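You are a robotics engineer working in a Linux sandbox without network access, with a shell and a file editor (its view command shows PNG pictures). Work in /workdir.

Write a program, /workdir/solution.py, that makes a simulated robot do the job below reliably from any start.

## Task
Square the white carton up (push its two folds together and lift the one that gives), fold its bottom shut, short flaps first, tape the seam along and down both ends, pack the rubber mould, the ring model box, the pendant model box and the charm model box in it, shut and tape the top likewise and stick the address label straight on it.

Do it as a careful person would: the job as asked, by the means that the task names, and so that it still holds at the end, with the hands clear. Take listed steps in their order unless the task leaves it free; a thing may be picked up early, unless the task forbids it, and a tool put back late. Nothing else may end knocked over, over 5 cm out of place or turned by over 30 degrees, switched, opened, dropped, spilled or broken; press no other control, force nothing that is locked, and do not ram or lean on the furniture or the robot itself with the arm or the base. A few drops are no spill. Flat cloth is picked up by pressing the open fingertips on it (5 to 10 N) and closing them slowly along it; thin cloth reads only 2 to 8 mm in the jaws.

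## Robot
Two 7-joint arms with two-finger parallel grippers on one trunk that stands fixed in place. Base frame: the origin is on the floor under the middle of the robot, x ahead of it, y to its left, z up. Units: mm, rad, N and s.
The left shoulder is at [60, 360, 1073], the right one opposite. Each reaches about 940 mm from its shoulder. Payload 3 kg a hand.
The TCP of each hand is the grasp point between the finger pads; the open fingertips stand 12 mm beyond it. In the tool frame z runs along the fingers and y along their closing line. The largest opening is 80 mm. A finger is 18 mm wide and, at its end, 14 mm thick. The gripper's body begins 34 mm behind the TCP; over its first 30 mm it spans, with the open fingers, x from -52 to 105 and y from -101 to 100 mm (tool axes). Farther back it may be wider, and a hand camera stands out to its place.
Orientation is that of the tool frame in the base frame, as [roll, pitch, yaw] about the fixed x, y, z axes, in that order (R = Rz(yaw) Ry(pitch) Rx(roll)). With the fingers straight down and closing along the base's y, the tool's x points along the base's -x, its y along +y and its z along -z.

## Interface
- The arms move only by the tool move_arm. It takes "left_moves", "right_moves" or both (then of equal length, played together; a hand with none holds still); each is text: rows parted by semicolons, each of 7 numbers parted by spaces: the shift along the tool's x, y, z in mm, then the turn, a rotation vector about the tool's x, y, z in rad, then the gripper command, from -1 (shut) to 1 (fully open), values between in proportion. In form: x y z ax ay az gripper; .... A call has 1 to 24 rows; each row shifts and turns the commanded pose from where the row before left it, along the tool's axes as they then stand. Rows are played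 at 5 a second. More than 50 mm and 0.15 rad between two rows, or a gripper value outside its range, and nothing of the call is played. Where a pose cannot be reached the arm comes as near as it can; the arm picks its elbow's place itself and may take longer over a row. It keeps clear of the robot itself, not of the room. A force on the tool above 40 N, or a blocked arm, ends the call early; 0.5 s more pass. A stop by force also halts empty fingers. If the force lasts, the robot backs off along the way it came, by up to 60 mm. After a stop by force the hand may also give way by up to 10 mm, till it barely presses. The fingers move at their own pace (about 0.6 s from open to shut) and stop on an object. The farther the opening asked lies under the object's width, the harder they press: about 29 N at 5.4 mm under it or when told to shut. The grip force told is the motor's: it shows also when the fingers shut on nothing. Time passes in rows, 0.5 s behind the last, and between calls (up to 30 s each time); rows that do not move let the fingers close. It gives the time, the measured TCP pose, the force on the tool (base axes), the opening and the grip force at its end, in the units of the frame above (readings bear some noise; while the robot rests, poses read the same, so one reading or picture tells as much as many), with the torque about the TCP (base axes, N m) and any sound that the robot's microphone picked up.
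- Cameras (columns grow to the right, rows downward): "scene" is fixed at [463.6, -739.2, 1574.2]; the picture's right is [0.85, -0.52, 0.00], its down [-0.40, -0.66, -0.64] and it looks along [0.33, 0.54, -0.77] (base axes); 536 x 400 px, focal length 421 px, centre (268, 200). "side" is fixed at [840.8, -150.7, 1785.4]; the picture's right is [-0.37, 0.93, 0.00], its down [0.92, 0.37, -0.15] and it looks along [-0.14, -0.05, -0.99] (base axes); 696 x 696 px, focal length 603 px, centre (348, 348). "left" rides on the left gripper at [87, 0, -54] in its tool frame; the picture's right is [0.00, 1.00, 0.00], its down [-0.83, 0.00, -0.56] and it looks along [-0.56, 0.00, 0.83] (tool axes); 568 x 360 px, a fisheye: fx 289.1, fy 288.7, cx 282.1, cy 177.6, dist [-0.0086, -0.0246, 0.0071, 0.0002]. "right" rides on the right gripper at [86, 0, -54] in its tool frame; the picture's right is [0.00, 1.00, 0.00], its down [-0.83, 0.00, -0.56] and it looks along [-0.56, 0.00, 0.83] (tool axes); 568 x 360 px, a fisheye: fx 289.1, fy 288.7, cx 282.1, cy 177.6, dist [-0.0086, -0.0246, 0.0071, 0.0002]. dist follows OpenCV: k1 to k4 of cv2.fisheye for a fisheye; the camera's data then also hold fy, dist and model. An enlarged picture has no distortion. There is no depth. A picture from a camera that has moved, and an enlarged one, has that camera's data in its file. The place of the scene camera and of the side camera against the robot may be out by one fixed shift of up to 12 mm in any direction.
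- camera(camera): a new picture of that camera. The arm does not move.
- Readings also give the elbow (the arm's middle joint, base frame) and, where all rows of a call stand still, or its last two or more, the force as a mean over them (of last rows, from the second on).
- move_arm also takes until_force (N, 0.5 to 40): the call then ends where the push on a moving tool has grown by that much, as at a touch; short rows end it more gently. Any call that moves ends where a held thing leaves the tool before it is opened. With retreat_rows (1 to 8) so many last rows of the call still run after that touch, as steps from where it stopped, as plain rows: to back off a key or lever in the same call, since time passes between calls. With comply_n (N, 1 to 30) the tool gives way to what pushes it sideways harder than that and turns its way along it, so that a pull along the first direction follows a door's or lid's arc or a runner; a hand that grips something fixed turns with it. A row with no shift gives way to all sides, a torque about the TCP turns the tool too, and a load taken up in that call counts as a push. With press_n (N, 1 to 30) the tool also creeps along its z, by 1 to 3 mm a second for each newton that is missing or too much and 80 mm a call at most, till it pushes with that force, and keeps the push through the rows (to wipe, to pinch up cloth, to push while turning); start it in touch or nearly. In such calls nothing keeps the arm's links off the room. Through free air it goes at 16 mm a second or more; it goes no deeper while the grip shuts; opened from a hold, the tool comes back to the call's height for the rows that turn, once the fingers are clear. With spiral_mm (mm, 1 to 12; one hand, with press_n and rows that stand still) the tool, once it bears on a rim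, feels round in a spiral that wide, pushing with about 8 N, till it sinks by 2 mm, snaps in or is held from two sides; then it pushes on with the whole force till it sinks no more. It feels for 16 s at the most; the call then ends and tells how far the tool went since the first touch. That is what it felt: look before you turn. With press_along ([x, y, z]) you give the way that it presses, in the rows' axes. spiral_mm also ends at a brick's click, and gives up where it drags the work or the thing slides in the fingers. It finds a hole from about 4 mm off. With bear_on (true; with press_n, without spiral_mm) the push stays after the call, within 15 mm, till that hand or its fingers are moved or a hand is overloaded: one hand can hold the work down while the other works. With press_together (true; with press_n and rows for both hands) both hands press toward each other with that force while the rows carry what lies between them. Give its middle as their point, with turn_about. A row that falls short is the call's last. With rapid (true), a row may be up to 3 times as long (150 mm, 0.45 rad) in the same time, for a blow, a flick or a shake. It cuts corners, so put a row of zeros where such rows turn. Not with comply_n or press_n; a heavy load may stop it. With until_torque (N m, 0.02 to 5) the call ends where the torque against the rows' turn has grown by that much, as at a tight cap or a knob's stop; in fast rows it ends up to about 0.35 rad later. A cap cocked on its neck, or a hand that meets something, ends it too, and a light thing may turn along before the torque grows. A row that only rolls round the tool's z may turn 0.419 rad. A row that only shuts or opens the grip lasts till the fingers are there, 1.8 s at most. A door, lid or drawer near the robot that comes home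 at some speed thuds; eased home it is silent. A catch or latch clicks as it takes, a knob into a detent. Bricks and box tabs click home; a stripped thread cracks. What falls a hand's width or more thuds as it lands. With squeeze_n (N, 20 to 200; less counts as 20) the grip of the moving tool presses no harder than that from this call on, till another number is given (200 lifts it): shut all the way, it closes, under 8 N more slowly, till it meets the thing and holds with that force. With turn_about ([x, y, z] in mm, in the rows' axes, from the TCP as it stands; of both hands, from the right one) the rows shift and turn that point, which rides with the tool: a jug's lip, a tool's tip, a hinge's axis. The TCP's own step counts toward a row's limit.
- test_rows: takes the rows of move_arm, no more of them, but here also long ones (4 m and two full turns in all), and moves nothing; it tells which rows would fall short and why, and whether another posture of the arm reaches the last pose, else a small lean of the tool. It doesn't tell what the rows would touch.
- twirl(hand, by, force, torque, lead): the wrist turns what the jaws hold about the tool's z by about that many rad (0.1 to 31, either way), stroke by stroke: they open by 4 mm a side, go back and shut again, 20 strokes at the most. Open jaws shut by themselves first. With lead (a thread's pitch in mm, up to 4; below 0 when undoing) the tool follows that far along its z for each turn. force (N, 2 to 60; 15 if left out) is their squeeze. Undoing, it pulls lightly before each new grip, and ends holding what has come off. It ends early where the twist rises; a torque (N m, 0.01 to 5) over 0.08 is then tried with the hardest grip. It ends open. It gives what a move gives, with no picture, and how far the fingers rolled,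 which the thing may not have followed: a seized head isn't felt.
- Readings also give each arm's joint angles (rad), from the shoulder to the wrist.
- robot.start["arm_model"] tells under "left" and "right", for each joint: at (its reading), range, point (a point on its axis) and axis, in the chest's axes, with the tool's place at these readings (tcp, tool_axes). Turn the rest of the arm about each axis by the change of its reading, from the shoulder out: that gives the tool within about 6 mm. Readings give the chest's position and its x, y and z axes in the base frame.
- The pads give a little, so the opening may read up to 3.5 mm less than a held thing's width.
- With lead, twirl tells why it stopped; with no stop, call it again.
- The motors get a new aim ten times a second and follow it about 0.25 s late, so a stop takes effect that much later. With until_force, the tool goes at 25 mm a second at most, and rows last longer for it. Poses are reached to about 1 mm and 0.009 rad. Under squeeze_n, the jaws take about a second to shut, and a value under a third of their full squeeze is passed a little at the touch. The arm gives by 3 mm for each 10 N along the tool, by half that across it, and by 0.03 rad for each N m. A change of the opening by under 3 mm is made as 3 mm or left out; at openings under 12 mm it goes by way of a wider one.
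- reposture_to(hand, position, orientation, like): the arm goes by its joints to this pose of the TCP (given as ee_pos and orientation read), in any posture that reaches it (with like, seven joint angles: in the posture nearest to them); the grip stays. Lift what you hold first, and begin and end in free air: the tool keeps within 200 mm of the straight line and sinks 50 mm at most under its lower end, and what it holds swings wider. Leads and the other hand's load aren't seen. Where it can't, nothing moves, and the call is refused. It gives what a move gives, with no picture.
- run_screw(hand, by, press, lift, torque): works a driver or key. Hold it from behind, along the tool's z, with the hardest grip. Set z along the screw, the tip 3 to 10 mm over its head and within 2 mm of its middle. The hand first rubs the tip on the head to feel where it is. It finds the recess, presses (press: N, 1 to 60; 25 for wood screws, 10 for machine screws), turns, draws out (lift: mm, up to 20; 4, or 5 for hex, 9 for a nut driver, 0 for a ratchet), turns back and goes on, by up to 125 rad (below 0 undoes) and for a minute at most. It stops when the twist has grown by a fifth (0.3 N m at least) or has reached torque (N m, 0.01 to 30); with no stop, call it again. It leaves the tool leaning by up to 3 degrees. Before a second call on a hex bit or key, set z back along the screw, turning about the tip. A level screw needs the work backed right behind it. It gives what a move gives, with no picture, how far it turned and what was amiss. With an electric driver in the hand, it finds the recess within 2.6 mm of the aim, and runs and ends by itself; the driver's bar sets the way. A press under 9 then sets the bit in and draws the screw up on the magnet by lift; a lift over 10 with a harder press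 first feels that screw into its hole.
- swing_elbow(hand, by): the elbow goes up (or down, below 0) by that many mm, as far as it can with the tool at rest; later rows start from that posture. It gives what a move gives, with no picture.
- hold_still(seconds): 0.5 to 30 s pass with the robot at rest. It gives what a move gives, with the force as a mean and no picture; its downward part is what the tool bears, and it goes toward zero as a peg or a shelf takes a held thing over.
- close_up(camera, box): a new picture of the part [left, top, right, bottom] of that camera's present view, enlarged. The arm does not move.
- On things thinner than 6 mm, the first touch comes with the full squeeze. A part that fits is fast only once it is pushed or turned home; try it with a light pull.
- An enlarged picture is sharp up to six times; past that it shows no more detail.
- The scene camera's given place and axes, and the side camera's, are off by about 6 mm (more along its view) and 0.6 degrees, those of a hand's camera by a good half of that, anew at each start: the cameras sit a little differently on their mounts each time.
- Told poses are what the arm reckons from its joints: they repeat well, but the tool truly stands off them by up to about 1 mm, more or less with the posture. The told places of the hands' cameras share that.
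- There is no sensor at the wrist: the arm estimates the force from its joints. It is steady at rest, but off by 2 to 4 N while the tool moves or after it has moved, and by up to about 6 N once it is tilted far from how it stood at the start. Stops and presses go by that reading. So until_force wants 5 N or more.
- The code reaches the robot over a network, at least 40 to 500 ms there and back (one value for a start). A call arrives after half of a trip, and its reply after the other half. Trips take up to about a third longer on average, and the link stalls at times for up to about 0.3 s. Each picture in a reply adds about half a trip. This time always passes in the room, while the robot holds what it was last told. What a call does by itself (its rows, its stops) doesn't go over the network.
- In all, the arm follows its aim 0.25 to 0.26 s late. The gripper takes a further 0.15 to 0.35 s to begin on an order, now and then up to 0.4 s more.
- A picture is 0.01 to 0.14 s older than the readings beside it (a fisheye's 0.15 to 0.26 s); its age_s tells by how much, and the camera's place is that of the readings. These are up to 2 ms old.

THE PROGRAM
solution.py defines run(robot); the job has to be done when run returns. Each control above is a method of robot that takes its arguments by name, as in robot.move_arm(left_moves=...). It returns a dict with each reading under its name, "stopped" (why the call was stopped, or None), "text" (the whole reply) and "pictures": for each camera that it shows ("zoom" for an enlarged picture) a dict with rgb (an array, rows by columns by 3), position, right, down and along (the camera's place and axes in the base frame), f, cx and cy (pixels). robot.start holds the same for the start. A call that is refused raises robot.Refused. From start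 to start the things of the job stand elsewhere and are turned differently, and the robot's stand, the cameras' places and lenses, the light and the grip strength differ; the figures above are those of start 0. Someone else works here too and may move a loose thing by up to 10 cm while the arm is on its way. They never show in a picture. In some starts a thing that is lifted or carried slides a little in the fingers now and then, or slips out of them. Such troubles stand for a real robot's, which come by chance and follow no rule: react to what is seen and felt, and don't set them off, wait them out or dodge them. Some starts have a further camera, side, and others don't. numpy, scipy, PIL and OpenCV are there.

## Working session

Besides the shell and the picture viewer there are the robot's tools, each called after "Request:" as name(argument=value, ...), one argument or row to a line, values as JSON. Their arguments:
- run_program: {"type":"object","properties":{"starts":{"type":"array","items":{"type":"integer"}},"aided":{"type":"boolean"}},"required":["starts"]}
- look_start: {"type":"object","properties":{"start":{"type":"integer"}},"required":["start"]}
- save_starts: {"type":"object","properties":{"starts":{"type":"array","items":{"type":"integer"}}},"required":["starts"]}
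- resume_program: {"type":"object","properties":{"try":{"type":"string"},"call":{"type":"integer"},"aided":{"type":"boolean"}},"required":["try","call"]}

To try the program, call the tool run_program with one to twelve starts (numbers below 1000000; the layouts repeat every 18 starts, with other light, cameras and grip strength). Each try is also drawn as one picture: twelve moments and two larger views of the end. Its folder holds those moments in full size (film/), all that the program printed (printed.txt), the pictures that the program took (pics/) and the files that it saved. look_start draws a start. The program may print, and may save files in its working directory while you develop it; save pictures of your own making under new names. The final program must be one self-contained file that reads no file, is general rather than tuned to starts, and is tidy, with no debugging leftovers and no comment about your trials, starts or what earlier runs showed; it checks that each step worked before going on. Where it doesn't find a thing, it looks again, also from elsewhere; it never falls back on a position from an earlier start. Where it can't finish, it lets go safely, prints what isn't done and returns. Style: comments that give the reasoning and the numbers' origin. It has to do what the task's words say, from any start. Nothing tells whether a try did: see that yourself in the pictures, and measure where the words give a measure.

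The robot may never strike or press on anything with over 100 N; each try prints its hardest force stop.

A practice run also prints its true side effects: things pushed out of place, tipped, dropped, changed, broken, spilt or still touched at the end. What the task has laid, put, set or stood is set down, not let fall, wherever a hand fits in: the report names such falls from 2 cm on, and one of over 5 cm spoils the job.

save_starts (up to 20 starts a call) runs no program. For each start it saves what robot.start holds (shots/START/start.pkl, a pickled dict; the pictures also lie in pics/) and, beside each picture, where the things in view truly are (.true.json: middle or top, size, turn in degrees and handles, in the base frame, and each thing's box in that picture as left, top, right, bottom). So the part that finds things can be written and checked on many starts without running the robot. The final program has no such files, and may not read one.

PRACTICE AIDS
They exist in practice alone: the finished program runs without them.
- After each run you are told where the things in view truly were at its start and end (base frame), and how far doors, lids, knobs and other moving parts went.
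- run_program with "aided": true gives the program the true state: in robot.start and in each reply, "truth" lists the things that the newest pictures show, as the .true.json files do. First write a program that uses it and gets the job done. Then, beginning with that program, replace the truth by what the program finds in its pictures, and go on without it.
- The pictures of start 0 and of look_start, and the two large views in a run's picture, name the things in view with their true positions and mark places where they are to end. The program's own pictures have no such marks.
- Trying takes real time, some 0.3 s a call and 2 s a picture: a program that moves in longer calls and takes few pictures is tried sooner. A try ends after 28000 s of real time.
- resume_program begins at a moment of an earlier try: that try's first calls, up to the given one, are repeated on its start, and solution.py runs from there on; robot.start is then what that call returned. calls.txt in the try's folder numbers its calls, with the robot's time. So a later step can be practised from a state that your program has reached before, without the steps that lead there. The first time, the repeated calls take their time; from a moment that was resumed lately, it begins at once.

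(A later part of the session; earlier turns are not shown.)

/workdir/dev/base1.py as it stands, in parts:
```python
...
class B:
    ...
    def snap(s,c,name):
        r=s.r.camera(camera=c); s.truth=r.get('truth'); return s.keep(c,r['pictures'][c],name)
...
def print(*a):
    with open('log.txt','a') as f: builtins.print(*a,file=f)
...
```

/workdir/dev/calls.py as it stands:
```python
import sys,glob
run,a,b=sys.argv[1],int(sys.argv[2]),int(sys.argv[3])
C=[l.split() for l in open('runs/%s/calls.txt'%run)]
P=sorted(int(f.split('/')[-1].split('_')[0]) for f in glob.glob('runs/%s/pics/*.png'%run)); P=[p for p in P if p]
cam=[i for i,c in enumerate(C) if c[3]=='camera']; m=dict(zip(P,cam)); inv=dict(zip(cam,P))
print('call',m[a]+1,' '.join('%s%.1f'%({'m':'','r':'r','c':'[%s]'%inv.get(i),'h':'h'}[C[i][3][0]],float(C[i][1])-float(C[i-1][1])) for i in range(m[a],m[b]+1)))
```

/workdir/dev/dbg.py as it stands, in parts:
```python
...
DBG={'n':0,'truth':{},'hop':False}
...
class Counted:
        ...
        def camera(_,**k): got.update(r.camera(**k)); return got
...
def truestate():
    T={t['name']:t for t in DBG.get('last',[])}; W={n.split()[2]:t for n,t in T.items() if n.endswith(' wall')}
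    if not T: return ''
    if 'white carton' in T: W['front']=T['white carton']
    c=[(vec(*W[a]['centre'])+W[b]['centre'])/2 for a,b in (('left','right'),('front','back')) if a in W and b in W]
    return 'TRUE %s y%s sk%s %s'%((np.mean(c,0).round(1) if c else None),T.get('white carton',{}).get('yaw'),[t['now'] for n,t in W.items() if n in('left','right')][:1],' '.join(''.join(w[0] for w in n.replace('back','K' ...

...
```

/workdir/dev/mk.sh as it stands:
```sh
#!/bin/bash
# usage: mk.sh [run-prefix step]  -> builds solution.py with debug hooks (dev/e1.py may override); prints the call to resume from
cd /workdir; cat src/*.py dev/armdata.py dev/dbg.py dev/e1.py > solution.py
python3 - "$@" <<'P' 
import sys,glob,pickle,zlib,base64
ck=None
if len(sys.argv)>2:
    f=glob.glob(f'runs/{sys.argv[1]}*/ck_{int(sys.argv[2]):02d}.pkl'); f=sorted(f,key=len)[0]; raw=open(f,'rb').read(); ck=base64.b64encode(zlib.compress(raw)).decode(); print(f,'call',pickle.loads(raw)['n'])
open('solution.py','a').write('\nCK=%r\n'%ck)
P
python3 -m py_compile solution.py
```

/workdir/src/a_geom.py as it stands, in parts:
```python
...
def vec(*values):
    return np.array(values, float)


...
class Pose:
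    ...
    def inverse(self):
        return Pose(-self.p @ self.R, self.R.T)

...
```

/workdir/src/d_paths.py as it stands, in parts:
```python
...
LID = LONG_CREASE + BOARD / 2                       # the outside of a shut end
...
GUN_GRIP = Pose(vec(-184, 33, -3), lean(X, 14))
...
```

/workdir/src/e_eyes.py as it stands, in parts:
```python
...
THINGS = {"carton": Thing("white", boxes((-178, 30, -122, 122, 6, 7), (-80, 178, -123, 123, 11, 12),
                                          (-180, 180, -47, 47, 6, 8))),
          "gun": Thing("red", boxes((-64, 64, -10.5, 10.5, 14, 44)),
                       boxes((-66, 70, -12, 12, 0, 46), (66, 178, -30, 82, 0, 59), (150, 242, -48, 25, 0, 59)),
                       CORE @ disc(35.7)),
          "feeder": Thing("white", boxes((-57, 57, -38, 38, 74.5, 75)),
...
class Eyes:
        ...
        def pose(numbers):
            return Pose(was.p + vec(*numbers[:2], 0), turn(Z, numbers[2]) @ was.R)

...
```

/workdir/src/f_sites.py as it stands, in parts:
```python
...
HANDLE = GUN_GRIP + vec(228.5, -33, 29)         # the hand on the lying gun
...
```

```bash
cd /workdir && python3 dev/calls.py 114_start138 364 403; python3 dev/calls.py 114_start138 1188 1224; cat dev/lsp.sh; dev/lsp.sh 114_start141 250 900; tail -30 runs/114_start141/calls.txt; cat src/f_sites.py
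```

```text
call 323 [364]0.2 2.3 1.0 1.1 0.9 5.4 2.7 0.9 0.8 0.9 0.8 0.9 0.8 0.9 0.9 0.8 2.1 3.1 1.0 1.1 1.0 1.0 3.4 2.1 r1.7 r1.4 r1.5 r1.5 0.9 1.3 5.2 1.1 1.0 1.6 [399]0.2 r2.0 r1.9 0.9 [403]0.1
call 1126 [1188]0.2 2.3 1.1 1.0 0.9 5.5 2.7 0.9 0.8 0.9 0.8 0.9 2.1 3.0 1.1 1.0 1.1 0.8 3.3 2.0 r2.0 r1.4 r1.5 r1.5 0.8 1.3 5.3 1.2 1.1 1.6 [1219]0.1 r1.8 r1.6 r1.6 0.9 [1224]0.1
#!/bin/bash
# lsp.sh RUN_startN a b : picture numbers between a and b
ls /workdir/runs/$1/pics/*.png | xargs -n1 basename | sort -n | awk -F_ -v a=$2 -v b=$3 '$1>a && $1<b' | sed 's/.png//; s/_left/l/; s/_right/r/' | tr '\n' ' '; echo
253r 262r 273l 274r 286l 287r 302l 303r 313l 314r 323r 326r 333l 336l 339l 342l 345l 354r 369r 375r 388r 391r 398l 401l 404l 407l 410l 418r 426r 433l 436l 439l 442l 445l 453r 456r 463r 469l 473l 476l 479l 482l 489r 496r 501r 508l 511l 514l 517l 520l 527r 533r 538r 542r 549l 552l 556l 559l 562l 569r 574r 579r 584r 591l 594l 597l 600l 603l 610r 616r 621r 625r 632l 635l 638l 641l 644l 652r 657r 
579 985.6 s move_arm
580 985.7 s camera
581 987.5 s reposture_to
582 988.3 s move_arm
583 988.4 s camera
584 990.0 s reposture_to
585 990.8 s move_arm
586 990.9 s camera
587 993.3 s reposture_to
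588 994.9 s move_arm
589 995.0 s camera
590 997.0 s reposture_to
591 997.8 s move_arm
592 997.9 s camera
593 1000.0 s reposture_to
594 1000.8 s move_arm
595 1002.7 s reposture_to
596 1005.1 s reposture_to
597 1006.8 s reposture_to
598 1008.4 s move_arm
599 1008.5 s camera
600 1014.7 s reposture_to
601 1016.5 s reposture_to
602 1018.3 s reposture_to
603 1019.2 s move_arm
604 1019.3 s camera
605 1026.5 s hold_still
606 1028.6 s reposture_to
607 1030.9 s reposture_to
608 1031.7 s move_arm
# ---------------------------------------------------------------- choosing where to work

OPEN, SHUT = np.zeros(4), np.full(4, 90.0)
# The two rolls. Their grasps are high enough for the cameras, which reach down by 100 mm.
STANDING_UP = (-X, 90, carton_shape(OPEN, OPEN), vec(-OUTER[0], 52, 10))
TURNING_OVER = (Y, 180, carton_shape(OPEN, SHUT), vec(0, OUTER[1], -10))
HANDLE = GUN_GRIP + vec(228.5, -33, 29)         # the hand on the lying gun
GUN_LOAD = filled(HANDLE.inverse() @ THINGS["gun"].bulk)
LABEL = spot(4, 34, LID)        # beside the seam, as the leaflet shows; laying it draws it back by 4 mm
OFFERED = spot(0, 0, 75)        # the label on its feeder
PEELING_ROOM = boxes((-235, -30, -50, 50, 30, 110))     # before the feeder, where the palm comes low
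PEERING = viewpoint(vec(OUTER[0] + 95, -35, LID + 215), 160, 25)    # the right hand looks at the far wall
FIXED = ["leaflet", "feeder", "gun"]


def sparse(path):
    """A path without the poses that lie close behind another."""
    kept = path[:1]
    for pose in path[1:]:
        if max(pose.gap(kept[-1]) / (30, 0.15)) > 1 or pose is path[-1]:
            kept.append(pose)
    return subdivide([kept], 60, 0.25)[0]


class Work:
    """What the hands do with the carton in one place: paths in its frame, the hardest first.

    yaws and depths are the headings and the span of x worth trying. During the first path
    the other hand is at the poses beside. swept are balls for what moves besides the hands.
    berth is the room that the goods have to leave round it all.
    """

    def __init__(self, yaws, paths, depths=(0, 800), beside=(), swept=(), berth=4, onward=0):
        self.yaws, self.depths, self.beside, self.berth, self.onward = yaws, depths, room_for(beside), berth, onward
        self.paths = [(hand, sparse(path)) for hand, path in paths]
        swept = [carried(*stacked(path), HAND_BALLS) for _, path in self.paths] + list(swept)
        balls = np.vstack([each.reshape(-1, 4) for each in swept])
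        self.balls = balls[np.unique(np.round(balls / 20), axis=0, return_index=True)[1]]


def helping_to_tape(onward):
    hold = holding_long_flaps()
    return hold + [pose + onward * X for pose in hold[-1:] + steadying()]


def sealing(onward):
    gun = sum(taping(onward), [])
    return Work(range(-32, 17, 4),
                [("right", gun), ("left", helping_to_tape(onward)),
                 ("right", creasing(1) + creasing(-1) + holding_short_flaps())]
                + [(hand, sum(folding(hand)[:3], [])) for hand in HANDS],
                (580 - onward, 740 - onward), holding_long_flaps(),
                [carried(*stacked(sparse(gun)), GUN_LOAD)]
                + [filled(carton_shape(OPEN, SHUT) + x * X) for x in range(0, onward + 1, 20)], onward=onward)


def tumbling(carton, axis, angle, shape, _):
    """What a carton sweeps as it is rolled."""
    return [filled(rolled(carton, axis, roll, shape) @ shape) for roll in range(0, angle + 1, 15)]


ERECTING = Work(
    range(-120, -69, 6),
    [(hand, sum(rolling(hand, LYING, *STANDING_UP), [])) for hand in HANDS] + [("left", LYING @ locking())]
    + [(hand, [beside_fold(hand, 0)] + [squaring(hand, a) for a in OPENING]) for hand in HANDS],
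    swept=tumbling(LYING, *STANDING_UP))
SEALING = [sealing(onward) for onward in (0, 40, 80, 140, 200)]
FLIPPING = Work(
    range(-36, 25, 6),
    [(hand, sum(rolling(hand, spot(0, 0, 0), *TURNING_OVER), [])) for hand in HANDS] + [("right", [PEERING])],
    swept=tumbling(spot(0, 0, 0), *TURNING_OVER))
FILLING = Work(range(-48, -11, 6), [("right", packing(side, 0)) for side in (-1, 1)], berth=70)
ADDRESSING = Work(
    range(-96, 1, 12),
    [("right", LABEL @ dabbing(40, 30)), ("left", LABEL @ sum(labelling(), [])),
     ("right", LABEL @ (dabbing(48) + dabbing(-48))), ("right", [PEERING])], beside=LABEL @ labelling()[1])


class Planner:
    """Chooses places for the carton that leave the arms ease and the other things alone."""

    def __init__(self, rig, eyes):
        self.rig, self.eyes = rig, eyes

    def gaps(self, poses, balls, names):
        """For balls carried to each of several upright poses, the gap to each of some things."""
        gaps, (p, R) = [np.full(len(poses), 1e3)], stacked(poses)
        room = dict(self.rig.room, peeling=self.eyes.places["feeder"] @ PEELING_ROOM)
        for shape in [room[name] for name in names if name in room]:
            low = (poses[0] @ balls[:, :3])[:, 2] - balls[:, 3] < shape[..., 2].max() + 25
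            gaps.append(np.concatenate([clearance(carried(p[i:i + 50], R[i:i + 50], balls[low]), shape)
                                        for i in range(0, len(p), 50)]))
        return np.array(gaps)

    def footing(self, poses):
        """How far the middle two thirds of the carton's outline keep from the bench's edge."""
        return carried(*stacked(poses), filled(brick(170, 100, 1)))[..., 0].min(1) - self.eyes.front

    def ease(self, sites, shape, work, ease, least):
        """Cuts a guess of the ease at some sites down to that of the arms; 0 where it is under least."""
        for k, (hand, path) in enumerate(work.paths):
            hopeful = np.flatnonzero(ease > least)
            if len(hopeful):
                ease[hopeful] = np.minimum(ease[hopeful], self.rig.arms[hand].postures(
                    [sites[i] @ path for i in hopeful], self.rig.obstacles("carton", *GOODS), 24,
                    work=path[0].inverse() @ [*shape, *(() if k else work.beside)])[1])
        return np.where(ease > least, ease, 0)

    def site(self, start, shape, works, stuck):
        """The best of some ways to do a piece of work, and the best pose for it.

        25 mm of room count as much as 0.25 of ease; more is no use. Each of the goods in the
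        way would have to be moved first, and so would the carton; that counts against a site.
        """
        best, score = None, -np.inf
        for work in works:
            sites = [start] + [spot(x, y, start.p[2], yaw) for y in range(-460, 41, 20) for yaw in work.yaws
                               for x in np.arange(max(self.eyes.front + 70, work.depths[0]), work.depths[1], 15)]
            balls = np.vstack([filled(shape), work.balls])
            room = np.vstack([self.gaps(sites, balls, FIXED), self.gaps(sites, balls, stuck) - work.berth,
                              self.gaps(sites, filled(shape), ["peeling"] if work is ADDRESSING else []),
                              self.footing(sites) - 10]).min(0).clip(None, 25) / 100
            cost = 0.04 * (self.gaps(sites, balls, GOODS) < work.berth).sum(0) + np.array(
                [0.04 * (site is not start) + start.gap(site) @ (1e-4, 1e-2) for site in sites])
            order = np.argsort(cost - room)
            for batch in np.array_split(order, len(order) // 100 + 1):
                least = np.maximum(score + 0.01 + cost[batch], 0)
                ease = self.ease([sites[i] for i in batch], shape, work, room[batch], least)
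                if ease.any():
                    i = np.where(ease > 0, ease - cost[batch], -np.inf).argmax()
                    best, score = (work, sites[batch[i]]), ease[i] - cost[batch[i]]
        if not best:
            raise Trouble("the bench has no place with room and reach for the next step")
        return best

    def slide(self, start, goal, shape, stuck):
        """A way for the carton over the bench, straight or by way of one other pose."""
        balls, ways = filled(shape), []
        spread = np.linspace(0, 1, 80)[:, None] * np.random.default_rng(0).normal(size=(80, 3))
        for x, y, yaw in spread * (80, 80, 30):
            way = subdivide([[start, start.toward(goal, 0.5) @ spot(x, y, 0, yaw), goal]], 25, 0.14)[0]
            room = self.gaps(way[1:], balls, FIXED + stuck).min()
            hit = (self.gaps(way[1:], balls, GOODS).min(1) < 4).sum()
            ways.append((min(room, self.footing(way).min(), 15) - 8 * hit - 0.2 * len(way), way))
        return max(ways, key=lambda each: each[0])[1]
```

View /workdir/runs/114_start141/film.png

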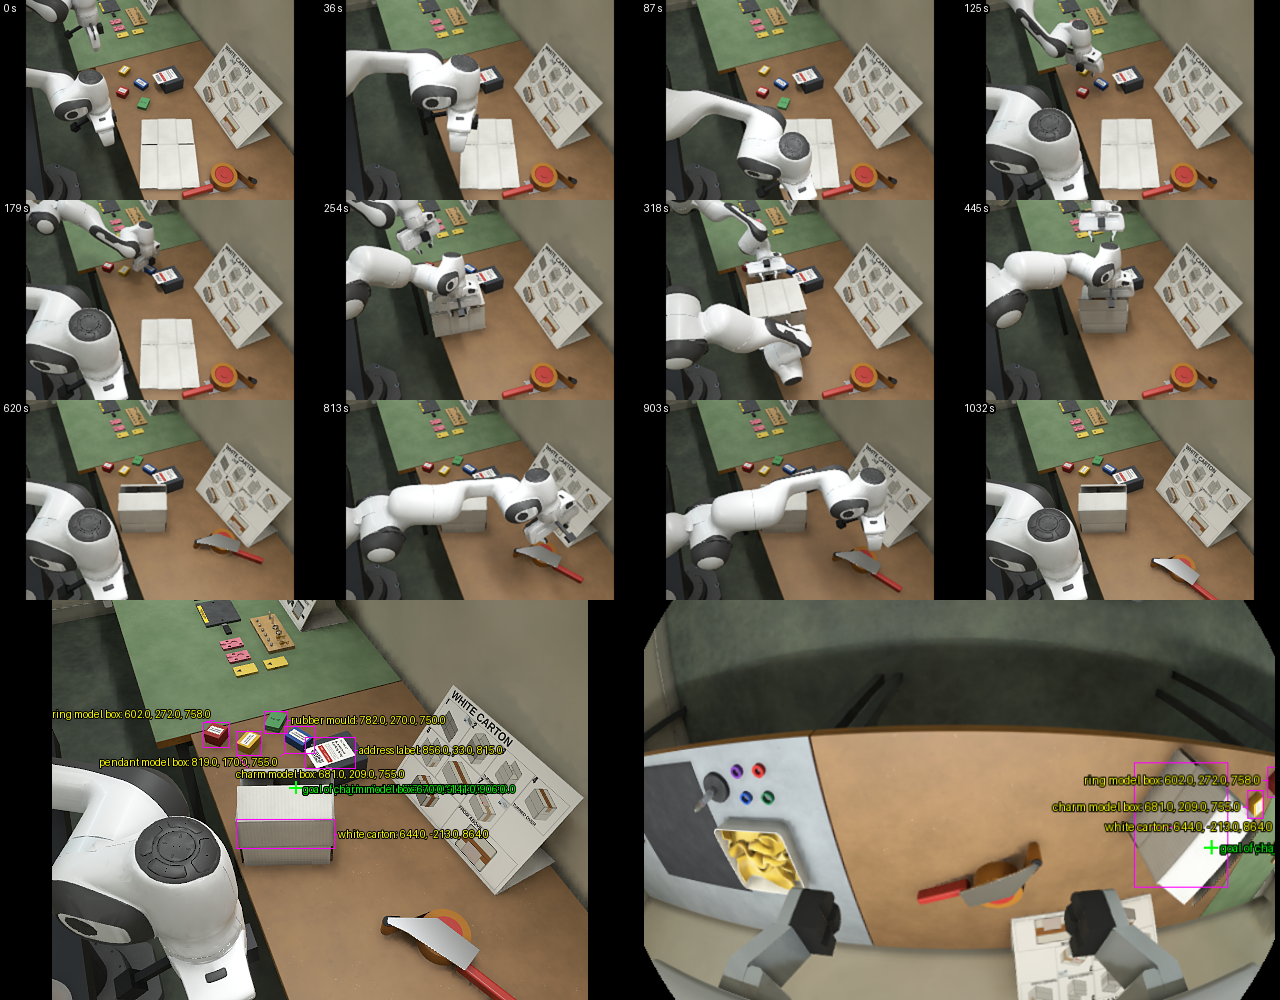

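```bash
cd /workdir
cat > dev/e1.py <<'E'
OOPS=3; UNTIL=5
_gr=gr
def gr(tag):
    _gr(tag)
    rig=DBG['rig']; c=DBG['job'].carton; a=c.inverse()@rig.aim['right']@GUN_GRIP.inverse()
    if a.p[0]<-95 and a.p[2]<LID+15 and tag!='bear':
        m=rig.pose('right')@GUN_GRIP.inverse()
        r=rig.robot.camera(camera='scene'); T=r.get('truth') or []; DBG['last']=T
        g=[t for t in T if t['name'].endswith('gun')]
        if g:
            b=THINGS['gun'].bulk.reshape(-1,3)
            print('      gun in hand',((rig.pose('right')@HANDLE.inverse()).inverse()@vec(*g[0]['centre'])-(b.min(0)+b.max(0))/2).round(1),'roller',m.p.round(1),truestate()[:50])
        if a.p[2]<LID-5 and DBG['n']<14: snap('scene','near',m.p,130)
E
dev/mk.sh; cat src/e_eyes.py | sed -n 1,330p
```

```text
# ---------------------------------------------------------------- finding things

class Thing:
    """What to look for: the colour and shape of a telling part, and the room the whole takes up."""

    def __init__(self, colour, shape, bulk=None, detail=None):
        self.colour, self.shape, self.bulk = colour, shape, shape if bulk is None else bulk
        self.detail, self.size = detail, np.ptp(shape, (0, 1))

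    def locate(self, guess, pictures, rise):
        if self.detail is None:
            return locate(self.shape, guess, pictures, self.colour, rise=rise)
        return locate(np.vstack([self.shape, self.detail]), guess, pictures, None, rise=rise)


GOODS = {"rubber mould": Thing("green", brick(66, 48, 21)),
         "ring model box": Thing("red", brick(52, 52, 36)),
         "pendant model box": Thing("blue", brick(70, 48, 30)),
         "charm model box": Thing("amber", brick(60, 45, 30))}
CORE = spot(121, 26.5, 55)      # of the gun's roll
# The flat carton lies on its left part only. The gun is known by its handle (x toward its
# roll), the feeder by the label on it (x away from the label's free end).
THINGS = {"carton": Thing("white", boxes((-178, 30, -122, 122, 6, 7), (-80, 178, -123, 123, 11, 12),
                                          (-180, 180, -47, 47, 6, 8))),
          "gun": Thing("red", boxes((-64, 64, -10.5, 10.5, 14, 44)),
                       boxes((-66, 70, -12, 12, 0, 46), (66, 178, -30, 82, 0, 59), (150, 242, -48, 25, 0, 59)),
                       CORE @ disc(35.7)),
          "feeder": Thing("white", boxes((-57, 57, -38, 38, 74.5, 75)),
                          boxes((-33, 86, -61, 61, 0, 76), (-57, -33, -38, 38, 70, 76))),
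          **GOODS}
# How things may come to rest after a fall: the goods on any face, the gun on its edge or upside down.
RESTS = {name: [Thing(thing.colour, brick(*np.delete(thing.size, up), thing.size[up])) for up in (2, 0, 1)]
         for name, thing in GOODS.items()}
EDGEWAYS = Pose(vec(0, 29, 18), turn(Y, -6.5) @ turn(X, 90))
RESTS["gun"] = [THINGS["gun"], Thing("red", EDGEWAYS @ (brick(128, 21, 32) + 13 * Z), EDGEWAYS @ THINGS["gun"].bulk),
                Thing("red", boxes((-64, 46, -10.5, 10.5, 14, 44)), Pose(58 * Z, turn(X, 180)) @ THINGS["gun"].bulk)]
UNDERSIDE = boxes((105, 137, -70, -45, 50, 58))     # where the roll shows beside the plate of a gun upside down
LEAFLET = Pose(0 * Z, turn(Y, 30)) @ boxes((0, 3, -210, 210, 0, 300))      # an A3 sheet, leaning back
CAMERA = vec(86.5, 0, -54)      # in the tool frame; it looks 34 degrees past the fingers' direction
# Camera x, y, heading and angle from the vertical. They cover the arms' common reach, and their
# headings differ widely so that they also show how the cameras are mounted.
SURVEY = {"left": ((430, 250, 0, 25), (460, -60, 60, 30), (480, 0, -15, 18), (600, 420, -80, 45)),
          "right": ((500, -240, 10, 22), (600, -200, -75, 35), (430, -520, 0, 25), (600, -580, 80, 45))}


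def viewpoint(place, yaw, angle):
    R = lean(turn(Z, yaw) @ X, angle - 34)
    return Pose(place - R @ CAMERA, R)


def carton_shape(lower, upper, skew=90):
    """The opened carton: how far in the flaps of each end are, and the angle between its walls.

    The flaps are listed as far, left, near, right. Shut ones join, as tape hides their seam.
    """
    parts = []
    sides = 2 * [(LENGTH / 2, WIDTH / 2, SHORT_CREASE), (WIDTH / 2, LENGTH / 2, LONG_CREASE)]
    for k, (out, half, height) in enumerate(sides):
        side = spot(0, 0, 0, 90 * k)
        parts.append(side @ boxes((out, out + BOARD, -half, half, -height, height)))
        for end, angle in ((-1, lower[k]), (1, upper[k])):
            crease = side @ Pose(vec(out + BOARD / 2, 0, height), turn(Y, -angle))
            parts.append(crease @ brick(BOARD, 2 * half - 4, FLAP + (angle == 90)) * (1, 1, end))
    return np.vstack(parts) @ np.array([X, vec(cos(skew), sin(skew), 0), Z])


class Eyes:
    """The hand cameras and what they have found; keeps the rig's picture of the room up to date."""

    def __init__(self, rig):
        self.rig = rig
        self.mounts, self.bench_colour, self.places, self.heights = {}, {}, {}, {}
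        self.things, self.rounds = dict(THINGS), dict.fromkeys(HANDS, 0)
        self.lifted = set()                             # the things that may have fallen over
        self.top = self.front = self.right = self.left = None
        self.lower = self.upper = self.skew = None      # of the carton, once it is opened

    def shoot(self, hand):
        rig = self.rig
        picture = Picture(rig.robot.camera(camera=hand)["pictures"][hand], hand)
        jaw = rig.opening(hand) / 2
        finger = boxes((-11, 11, jaw - 2, jaw + 19, -34, 13), (-14, 16, jaw - 3, jaw + 35, -34, -12),
                       (-30, 33, 0, 100, -45, -31))
        picture.hide(rig.pose(hand) @ np.vstack([finger, finger * (1, -1, 1)]))
        if rig.load[hand] is not None:
            picture.hide(rig.pose(hand) @ (1.15 * rig.load[hand][None, :, :3]))
        picture.hide(np.array([ball[:3] + 0.9 * ball[3] * (2 * CORNERS - 1) @ picture.pose.R.T
                               for ball in rig.other_arm(hand)[0]
                               if (picture.pose.inverse() @ ball[:3])[2] > ball[3]]).reshape(-1, 8, 3))
        if self.mounts:
            picture.pose = picture.told @ self.mounts[hand]
            picture.sort_colours(self.bench_colour[hand])
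        return picture

    def look(self, hand, target, yaw, distance=360, angle=35):
        """A picture of a point, from as near that heading as the arm comes with ease."""
        views = []
        for aside in (0, -20, 20, -45, 45, -75, 75):
            for slant in (angle, angle - 15, angle + 10):
                ray = turn(Z, yaw + aside) @ vec(sin(slant), 0, -cos(slant))
                # The fingers hide the far side of the picture, so the camera aims beyond the point.
                views.append([viewpoint(target - distance * ray, yaw + aside, slant + 8)])
        self.rig.travel(hand, *views)
        return self.shoot(hand)

    def look_round(self, hand):
        """Pictures of that hand's half of the bench, from other places each time."""
        dx, dy, turned = ((0, 0, 0), (-30, 40, 10), (-30, -40, -10))[self.rounds[hand] % 3]
        self.rounds[hand] += 1
        self.rig.park(OTHER[hand])
        pictures = []
        for x, y, yaw, angle in SURVEY[hand]:
            self.rig.travel(hand, [viewpoint(vec(x + dx, y + dy, 1180), yaw + turned, angle)])
            pictures.append(self.shoot(hand))
        return pictures

    def survey(self):
        """Calibrates the cameras and finds the bench and all on it."""
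        rig = self.rig
        lowest = min(rig.pose(hand).p[2] for hand in HANDS)
        rig.room["bench"] = boxes((200, 2000, -1500, 1500, 0, min(lowest, 980) - 40))
        pictures = self.look_round("left") + self.look_round("right")
        details = shared_details(pictures, lowest - 270)
        self.mounts, points = calibrate(pictures, *details)
        for hand in HANDS:
            pixels = np.vstack([p.rgb[p.seen > 0.99] for p in pictures if p.hand == hand]).astype(float)
            self.bench_colour[hand] = np.median(pixels[pixels[:, 0] > 1.4 * pixels[:, 2]], axis=0)
        for picture in pictures:
            picture.pose = picture.told @ self.mounts[picture.hand]
            picture.sort_colours(self.bench_colour[picture.hand])
        # The lowest dense layer of details is the flat carton; each thing found then tells the height better.
        z = points[:, 2]
        self.top = z[np.mean(np.abs(z - z[:, None]) < 6, axis=1) > 0.08].min() - 5
        self.furnish(pictures, points, rise=8)
        seen = self.top - 1

        probes = [Pose(p, lean(X, 0)) for p in self.free_spots(vec(500, -400, 0), 50)]
        room = clearance(carried(*stacked(probes), OPEN_HAND), rig.obstacles("bench"))
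        rig.travel("right", *[[probes[i] + 50 * Z, probes[i]] for i in np.flatnonzero(room > 20)[:30]])
        self.top = rig.touch("right", -75 * Z).p[2] - TIP - 0.5
        rig.shift("right", 120 * Z)
        self.mounts, points = calibrate(pictures, *details, rise=self.top - seen)
        for picture in pictures:
            picture.pose = picture.told @ self.mounts[picture.hand]
        self.furnish(pictures, points)

    def furnish(self, pictures, points, rise=0):
        cells = plan(self.top, 2)
        bench = shown(pictures, cells, "bench") > 0.5
        self.front = cells[stretch(bench.sum(1), 0.3)[0], 0, 0]
        self.right, self.left = cells[0, stretch(bench.sum(0), 0.3), 1]
        # The benches on either side are not mapped; the arms keep above and off them.
        self.rig.room["bench"] = boxes((self.front, 2000, -1500, 1500, 0, self.top))
        self.rig.room["neighbours"] = boxes(*[
            (self.front + back, 2000, edge + side * aside, side * 1500, 0, self.top + height)
            for edge, side in ((self.left, 1), (self.right, -1))
            for back, aside, height in ((0, 30, 45), (300, 100, 280))])
        for name in THINGS:
            if not self.recognise(name, pictures, rise):
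                raise Trouble("the %s was not found" % name)
            if rise:
                self.top = np.median(list(self.heights.values()))
        self.find_leaflet(pictures, points)

    def find_leaflet(self, pictures, points):
        """Its print gives many details in one leaning plane; its outline then gives its ends."""
        points = points[(points[:, 1] < self.left) & (points[:, 1] > self.right) & (points[:, 0] > self.front)]
        points = points[distances(points, self.rig.obstacles("leaflet")) > 15]
        votes = []
        for yaw in range(-45, 46):
            local = spot(0, 0, self.top, yaw).inverse() @ points
            foot = local[:, 0] - local[:, 2] * sin(30) / cos(30)
            for x in foot[::len(foot) // 40 + 1]:
                along = local[np.abs(foot - x) < 4, 1]
                votes.append((len(along), x, np.percentile(along, [5, 95]).mean(), yaw))
        if votes:
            _, x, y, yaw = max(votes)
            guess = spot(0, 0, self.top, yaw) @ spot(x, y, 0)
            self.rig.room["leaflet"] = locate(LEAFLET, guess, pictures, "white", 40)[0] @ LEAFLET

    def recognise(self, name, pictures, rise=2):
        """Finds a thing in these pictures, where it was or else anywhere; gives its pose or None."""
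        if name == "carton" and self.skew:
            return self.measure_carton(pictures)
        known, rig = self.things[name], self.rig

        def guesses():
            if name in self.places:
                yield known, spot(*self.places[name].p[:2], self.top, self.places[name].yaw)
            others = np.reshape(rig.obstacles(name, "bench", "neighbours"), (-1, 8, 3))
            rest = [picture.without(others) for picture in pictures]
            for thing in RESTS[name] if name in self.lifted else [known]:
                for guess in search(thing.shape, rest, thing.colour, self.top, rig.obstacles(name)):
                    yield thing, self.facing(name, guess, pictures)
                    if name in GOODS:
                        yield thing, guess @ spot(0, 0, 0, 70)

        def fits():
            for thing, guess in guesses():
                pose, share = thing.locate(guess, pictures, rise)
                # The label's red band is too narrow to tell its ends apart before the fit.
                yield (thing, self.facing(name, pose, pictures) if name == "feeder" else pose), share

        found = best_fit(fits(), 0.6)
        if found:
            self.things[name], place = found
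            self.heights[name] = place.p[2]
            # The cameras' places are least sure along their view, so that is the way to the bench.
            view = np.mean([unit(place.p - picture.pose.p) for picture in pictures], axis=0)
            return self.place(name, place + view * (self.top - place.p[2]) / view[2])

    def place(self, name, pose):
        opened = name == "carton" and self.skew
        bulk = carton_shape(self.lower, self.upper, self.skew) if opened else self.things[name].bulk
        self.places[name], self.rig.room[name] = pose, pose @ bulk
        return pose

    def measure_carton(self, pictures):
        """Fits the opened carton's pose, skew and upper flaps, from where it was or near there."""
        was = self.places["carton"]

        def pose(numbers):
            return Pose(was.p + vec(*numbers[:2], 0), turn(Z, numbers[2]) @ was.R)

        def model(numbers):
            return pose(numbers) @ carton_shape(self.lower, numbers[4:], numbers[3])

        def fits():
            spread = vec(14, 14, 4, 6, *np.where(self.upper == 90, 0, 14))
            shifts = np.mgrid[-90:91:45, -90:91:45, -24:25:24].reshape(3, -1).T
            for shift in shifts[np.argsort(norm(shifts / spread[:3]))[:35]]:
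                numbers, share = fit(model, vec(*shift, self.skew, *self.upper), spread, pictures)
                # One edge may pass for another, so a fit far from where it was has to be the better.
                yield numbers, share - 0.12 * (norm(numbers[:2]) > 25)

        numbers = best_fit(fits(), 0.65)
        if numbers is not None:
            self.skew, self.upper = numbers[3], numbers[4:]
            return self.place("carton", pose(numbers))

    def flap(self, k, pictures):
        """The angle of an upper flap. A fit only tries angles near the expected one; this tries all."""
        def support(angle):
            upper = np.where(np.arange(4) == k, angle, self.upper)
            shape = self.places["carton"] @ carton_shape(self.lower, upper, self.skew)
            return sum((picture.edges(shape, None, 2)[2].max(1) - 0.6).sum() for picture in pictures)

        # A flap in view adds about 50 at its true angle.
        best = max(range(-8, 91, 4), key=support)
        if support(best) > support(self.upper[k]) + 25:
            self.expect(k, best)
        return self.upper[k]

    def expect(self, flaps, angles):
        """Takes it that some upper flaps now stand at such angles."""
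        self.upper = self.upper.copy()
        self.upper[flaps] = angles
        self.place("carton", self.places["carton"])

    def taped(self, end, picture):
        """Whether tape runs along half the seam and some 45 mm down that end (1: far, -1: near).

        Tape has over three times as much red to its blue as the card beside it. On the lid the
        glare of a lamp may bleach half of it.
        """
        lid = np.linspace(vec(5 * end, 0, LID), vec(100 * end, 0, LID), 12)
        wall = np.linspace(vec(OUTER[0] * end, 0, LID - 10), vec(OUTER[0] * end, 0, LID - 48), 12)
        points = np.vstack([lid, wall]) + vec(0, -45, 45)[:, None, None] * Y
        warmth = sample(picture.shade, picture.project(self.places["carton"] @ points)) @ vec(0, 1, -1) / 1.5
        on_lid, on_wall = (warmth[0] - warmth[1:].mean(0)).reshape(2, -1)
        return np.mean(on_lid > 0.2) > 0.4 and np.mean(on_wall > 0.35) > 0.8

    def sees_packed(self, name):
        """Looks down into the open carton for one of the goods; a quarter of its top will do."""
        carton = self.places["carton"]
        picture = self.look("right", carton.p, carton.yaw, 380, 5)
        inside = np.insert(np.dstack(np.mgrid[-100:101:2, -72:73:2]), 2, 0, axis=2)
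        return 4 * shown([picture], carton @ inside, GOODS[name].colour).sum() > 650

    @staticmethod
    def facing(name, guess, pictures):
        """Settles which way round an oblong lies."""
        def evidence(pose):
            if name == "gun":
                roll = np.vstack([boxes((100, 145, 5, 45, 50, 58)), UNDERSIDE])
                return shown(pictures, pose @ roll, "red", "amber").mean()
            if name == "feeder":
                return shown(pictures, pose @ boxes((-17, -10, -28, 28, 74, 75)), "red").mean()
            return pose.R[:, 0] @ vec(0.3, -1, 0)

        return max(guess, guess @ spot(0, 0, 0, 180), key=evidence)

    def find(self, name, hand, pictures):
        """Like recognise, but looks again, and then from all round, if the thing isn't seen."""
        place = self.recognise(name, pictures) if pictures else None
        for yaw, angle in ((0, 25), (-90 * SIDE[hand], 15)):
            if not place and name in self.places:
                place = self.recognise(name, [self.look(hand, self.places[name].p, yaw, 420, angle)])
        for each in (hand, OTHER[hand]):
            place = place or self.recognise(name, self.look_round(each))
        if not place:
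            raise Trouble("the %s was not found" % name)
        return place

    def find_face(self, name, hand):
        """On which face one of the goods has come to rest; from one side, two of them may look alike."""
        place = self.places[name]
        pictures = [self.look(hand, place.p, yaw, 320, angle) for yaw, angle in ((0, 5), (-60, 35))]
        self.things[name], pose, _ = max(((thing, *thing.locate(place @ spot(0, 0, 0, yaw), pictures, 2))
                                          for thing in RESTS[name] for yaw in (0, 90)), key=lambda each: each[2])
        self.place(name, spot(*pose.p[:2], self.top, pose.yaw))
        self.lifted.discard(name)

    def free_spots(self, near, margin, swept=()):
        """Points well within the bench's edges with so much room round them, the nearest first."""
        points = plan(self.top, 16).reshape(-1, 3)
        x, y = points.T[:2]
        points = points[np.min([x - self.front, y - self.right, self.left - y], axis=0) > min(margin, 55)]
        room = distances(points, self.rig.obstacles("bench"))
        for ball in swept:
            if ball[2] - ball[3] < self.top + 50:
                room = np.minimum(room, norm(points[:, :2] - ball[:2]) - ball[3])
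        return sorted(points[room > margin], key=lambda p: norm((p - near)[:2]))
```

Request:
run_program(
  starts=[138,141],
  aided=true,
)

```text
start 138: the program ran to its end; ended at 954 s after 568 calls; force stops 1, the hardest at 40 N; side effects: none; picture: runs/115_start138/film.png
truly, at the start (base frame, mm): white carton middle [692.0, -216.0, 742.0], turned -100.0 degrees; rubber mould middle [679.0, 213.0, 750.0], turned -100.0 degrees; white carton inside top [651.0, -208.0, 818.0], turned -100.0 degrees; ring model box middle [583.0, 108.0, 758.0], turned -157.0 degrees; pendant model box middle [572.0, 255.0, 755.0], turned 173.0 degrees; charm model box middle [625.0, -22.0, 755.0], turned -6.0 degrees; address label middle [688.0, 95.0, 815.0], turned -96.0 degrees; white carton front bottom flap middle [607.0, -201.0, 742.0], turned to 0.0 degrees (shut 90.0, open 0.0); white carton left bottom flap middle [616.0, -172.0, 748.0], turned to 0.0 degrees (shut 90.0, open 0.0); white carton back bottom flap middle [581.0, -348.0, 751.0], turned to 0.0 degrees (shut 90.0, open 0.0); white carton right bottom flap middle [580.0, -379.0, 744.0], turned to -0.0 degrees (shut 90.0, open 0.0); white carton left wall middle [698.0, -186.0, 748.0], turned to 2.0 degrees (shut 90.0, open 0.0); white carton back wall middle [666.0, -363.0, 751.0], turned to 178.0 degrees (shut 90.0, open 0.0); label feeder middle [714.0, 92.0, 777.0], turned -96.0 degrees; white carton right wall middle [661.0, -393.0, 744.0], turned to 2.0 degrees (shut 90.0, open 0.0); white carton left top flap middle [779.0, -200.0, 748.0], turned to 0.0 degrees (shut 90.0, open 0.0)
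truly, at the end (base frame, mm): white carton middle [718.0, -243.0, 864.0], turned -9.0 degrees; rubber mould middle [679.0, 213.0, 750.0], turned -100.0 degrees; white carton inside top [730.0, -167.0, 906.0], turned -9.0 degrees; ring model box middle [583.0, 108.0, 758.0], turned -157.0 degrees; pendant model box middle [572.0, 255.0, 755.0], turned 173.0 degrees; charm model box middle [625.0, -22.0, 755.0], turned -6.0 degrees; address label middle [688.0, 95.0, 815.0], turned -96.0 degrees; white carton left bottom flap middle [663.0, -156.0, 908.0], turned to 89.8 degrees (shut 90.0, open 0.0); white carton left wall middle [625.0, -150.0, 864.0], turned to 89.5 degrees (shut 90.0, open 0.0); white carton back bottom flap middle [737.0, -129.0, 912.0], turned to 90.1 degrees (shut 90.0, open 0.0); white carton front bottom flap middle [724.0, -205.0, 912.0], turned to 90.1 degrees (shut 90.0, open 0.0); white carton back wall middle [743.0, -91.0, 864.0], turned to 90.5 degrees (shut 90.0, open 0.0); white carton right bottom flap middle [798.0, -177.0, 908.0], turned to 89.8 degrees (shut 90.0, open 0.0); white carton left top flap middle [625.0, -150.0, 782.0], turned to -0.0 degrees (shut 90.0, open 0.0); white carton back top flap middle [743.0, -90.0, 778.0], turned to -0.8 degrees (shut 90.0, open 0.0); white carton right wall middle [836.0, -183.0, 864.0], turned to 89.5 degrees (shut 90.0, open 0.0)
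truly, parts that move: white carton front bottom flap turns from 90 (shut) to 0 (open) degrees: 0 at the start, -15.8 to 90.3 on the way, 90.1 at the end; white carton left bottom flap turns from 90 (shut) to 0 (open) degrees: 0 at the start, 0 to 107.2 on the way, 89.8 at the end; white carton back bottom flap turns from 90 (shut) to 0 (open) degrees: 0 at the start, -16.5 to 90.3 on the way, 90.1 at the end; white carton right bottom flap turns from 90 (shut) to 0 (open) degrees: -0 at the start, -0 to 108.5 on the way, 89.8 at the end; white carton left wall turns from 90 (shut) to 0 (open) degrees: 2 at the start, 2 to 98.4 on the way, 89.5 at the end; white carton back wall turns from 90 (shut) to 0 (open) degrees: 178 at the start, 81.6 to 178 on the way, 90.5 at the end; white carton right wall turns from 90 (shut) to 0 (open) degrees: 2 at the start, 2 to 98.4 on the way, 89.5 at the end; white carton left top flap turns from 90 (shut) to 0 (open) degrees: 0 at the start, 0 to 0 on the way, -0 at the end

start 141: the program ran to its end; ended at 878 s after 530 calls; force stops 1, the hardest at 40 N; side effects: none; picture: runs/115_start141/film.png
truly, at the start (base frame, mm): rubber mould middle [703.0, -53.0, 750.0], turned -41.0 degrees; white carton inside top [699.0, -267.0, 818.0], turned -111.0 degrees; ring model box middle [623.0, 55.0, 758.0], turned 133.0 degrees; pendant model box middle [736.0, 79.0, 755.0], turned 118.0 degrees; charm model box middle [681.0, 209.0, 755.0], turned -141.0 degrees; address label middle [856.0, 33.0, 815.0], turned -87.0 degrees; white carton back bottom flap middle [604.0, -391.0, 751.0], turned to 0.0 degrees (shut 90.0, open 0.0); white carton right bottom flap middle [597.0, -421.0, 744.0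], turned to -0.0 degrees (shut 90.0, open 0.0); white carton front bottom flap middle [658.0, -251.0, 742.0], turned to 0.0 degrees (shut 90.0, open 0.0); white carton left bottom flap middle [672.0, -224.0, 748.0], turned to 0.0 degrees (shut 90.0, open 0.0); white carton back wall middle [685.0, -422.0, 751.0], turned to 178.0 degrees (shut 90.0, open 0.0); white carton right wall middle [674.0, -450.0, 744.0], turned to 2.0 degrees (shut 90.0, open 0.0); white carton left wall middle [749.0, -254.0, 748.0], turned to 2.0 degrees (shut 90.0, open 0.0); white carton back top flap middle [766.0, -453.0, 751.0], turned to 0.0 degrees (shut 90.0, open 0.0); white carton front top flap middle [819.0, -313.0, 742.0], turned to 0.0 degrees (shut 90.0, open 0.0); white carton left top flap middle [826.0, -283.0, 748.0], turned to 0.0 degrees (shut 90.0, open 0.0)
truly, at the end (base frame, mm): white carton middle [679.0, -198.0, 864.0], turned 6.0 degrees; rubber mould middle [780.0, 269.0, 750.0], turned -40.0 degrees; white carton inside top [672.0, -121.0, 906.0], turned 6.0 degrees; ring model box middle [601.0, 268.0, 758.0], turned 134.0 degrees; pendant model box middle [800.0, 168.0, 755.0], turned 163.0 degrees; charm model box middle [681.0, 209.0, 755.0], turned -141.0 degrees; address label middle [856.0, 33.0, 815.0], turned -87.0 degrees; white carton right bottom flap middle [743.0, -113.0, 908.0], turned to 89.7 degrees (shut 90.0, open 0.0); white carton right wall middle [781.0, -111.0, 864.0], turned to 88.0 degrees (shut 90.0, open 0.0); white carton back bottom flap middle [673.0, -83.0, 912.0], turned to 90.0 degrees (shut 90.0, open 0.0); white carton front bottom flap middle [676.0, -160.0, 912.0], turned to 89.8 degrees (shut 90.0, open 0.0); white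 carton back wall middle [669.0, -45.0, 864.0], turned to 92.0 degrees (shut 90.0, open 0.0); white carton left bottom flap middle [606.0, -129.0, 908.0], turned to 89.7 degrees (shut 90.0, open 0.0); white carton right top flap middle [781.0, -111.0, 782.0], turned to 0.2 degrees (shut 90.0, open 0.0); white carton left wall middle [568.0, -132.0, 864.0], turned to 88.0 degrees (shut 90.0, open 0.0); white carton front top flap middle [679.0, -198.0, 778.0], turned to -0.1 degrees (shut 90.0, open 0.0)
truly, parts that move: white carton back bottom flap turns from 90 (shut) to 0 (open) degrees: 0 at the start, -1.5 to 90.2 on the way, 90 at the end; white carton right bottom flap turns from 90 (shut) to 0 (open) degrees: -0 at the start, -0 to 106.2 on the way, 89.7 at the end; white carton front bottom flap turns from 90 (shut) to 0 (open) degrees: 0 at the start, -1.8 to 90.3 on the way, 89.8 at the end; white carton left bottom flap turns from 90 (shut) to 0 (open) degrees: 0 at the start, 0 to 107.8 on the way, 89.7 at the end; white carton back wall turns from 90 (shut) to 0 (open) degrees: 178 at the start, 80.9 to 178 on the way, 92 at the end; white carton right wall turns from 90 (shut) to 0 (open) degrees: 2 at the start, 2 to 99.1 on the way, 88 at the end; white carton left wall turns from 90 (shut) to 0 (open) degrees: 2 at the start, 2 to 99.1 on the way, 88 at the end; white carton back top flap turns from 90 (shut) to 0 (open) degrees: 0 at the start, -0.7 to 5 on the way, 2 at the end
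```

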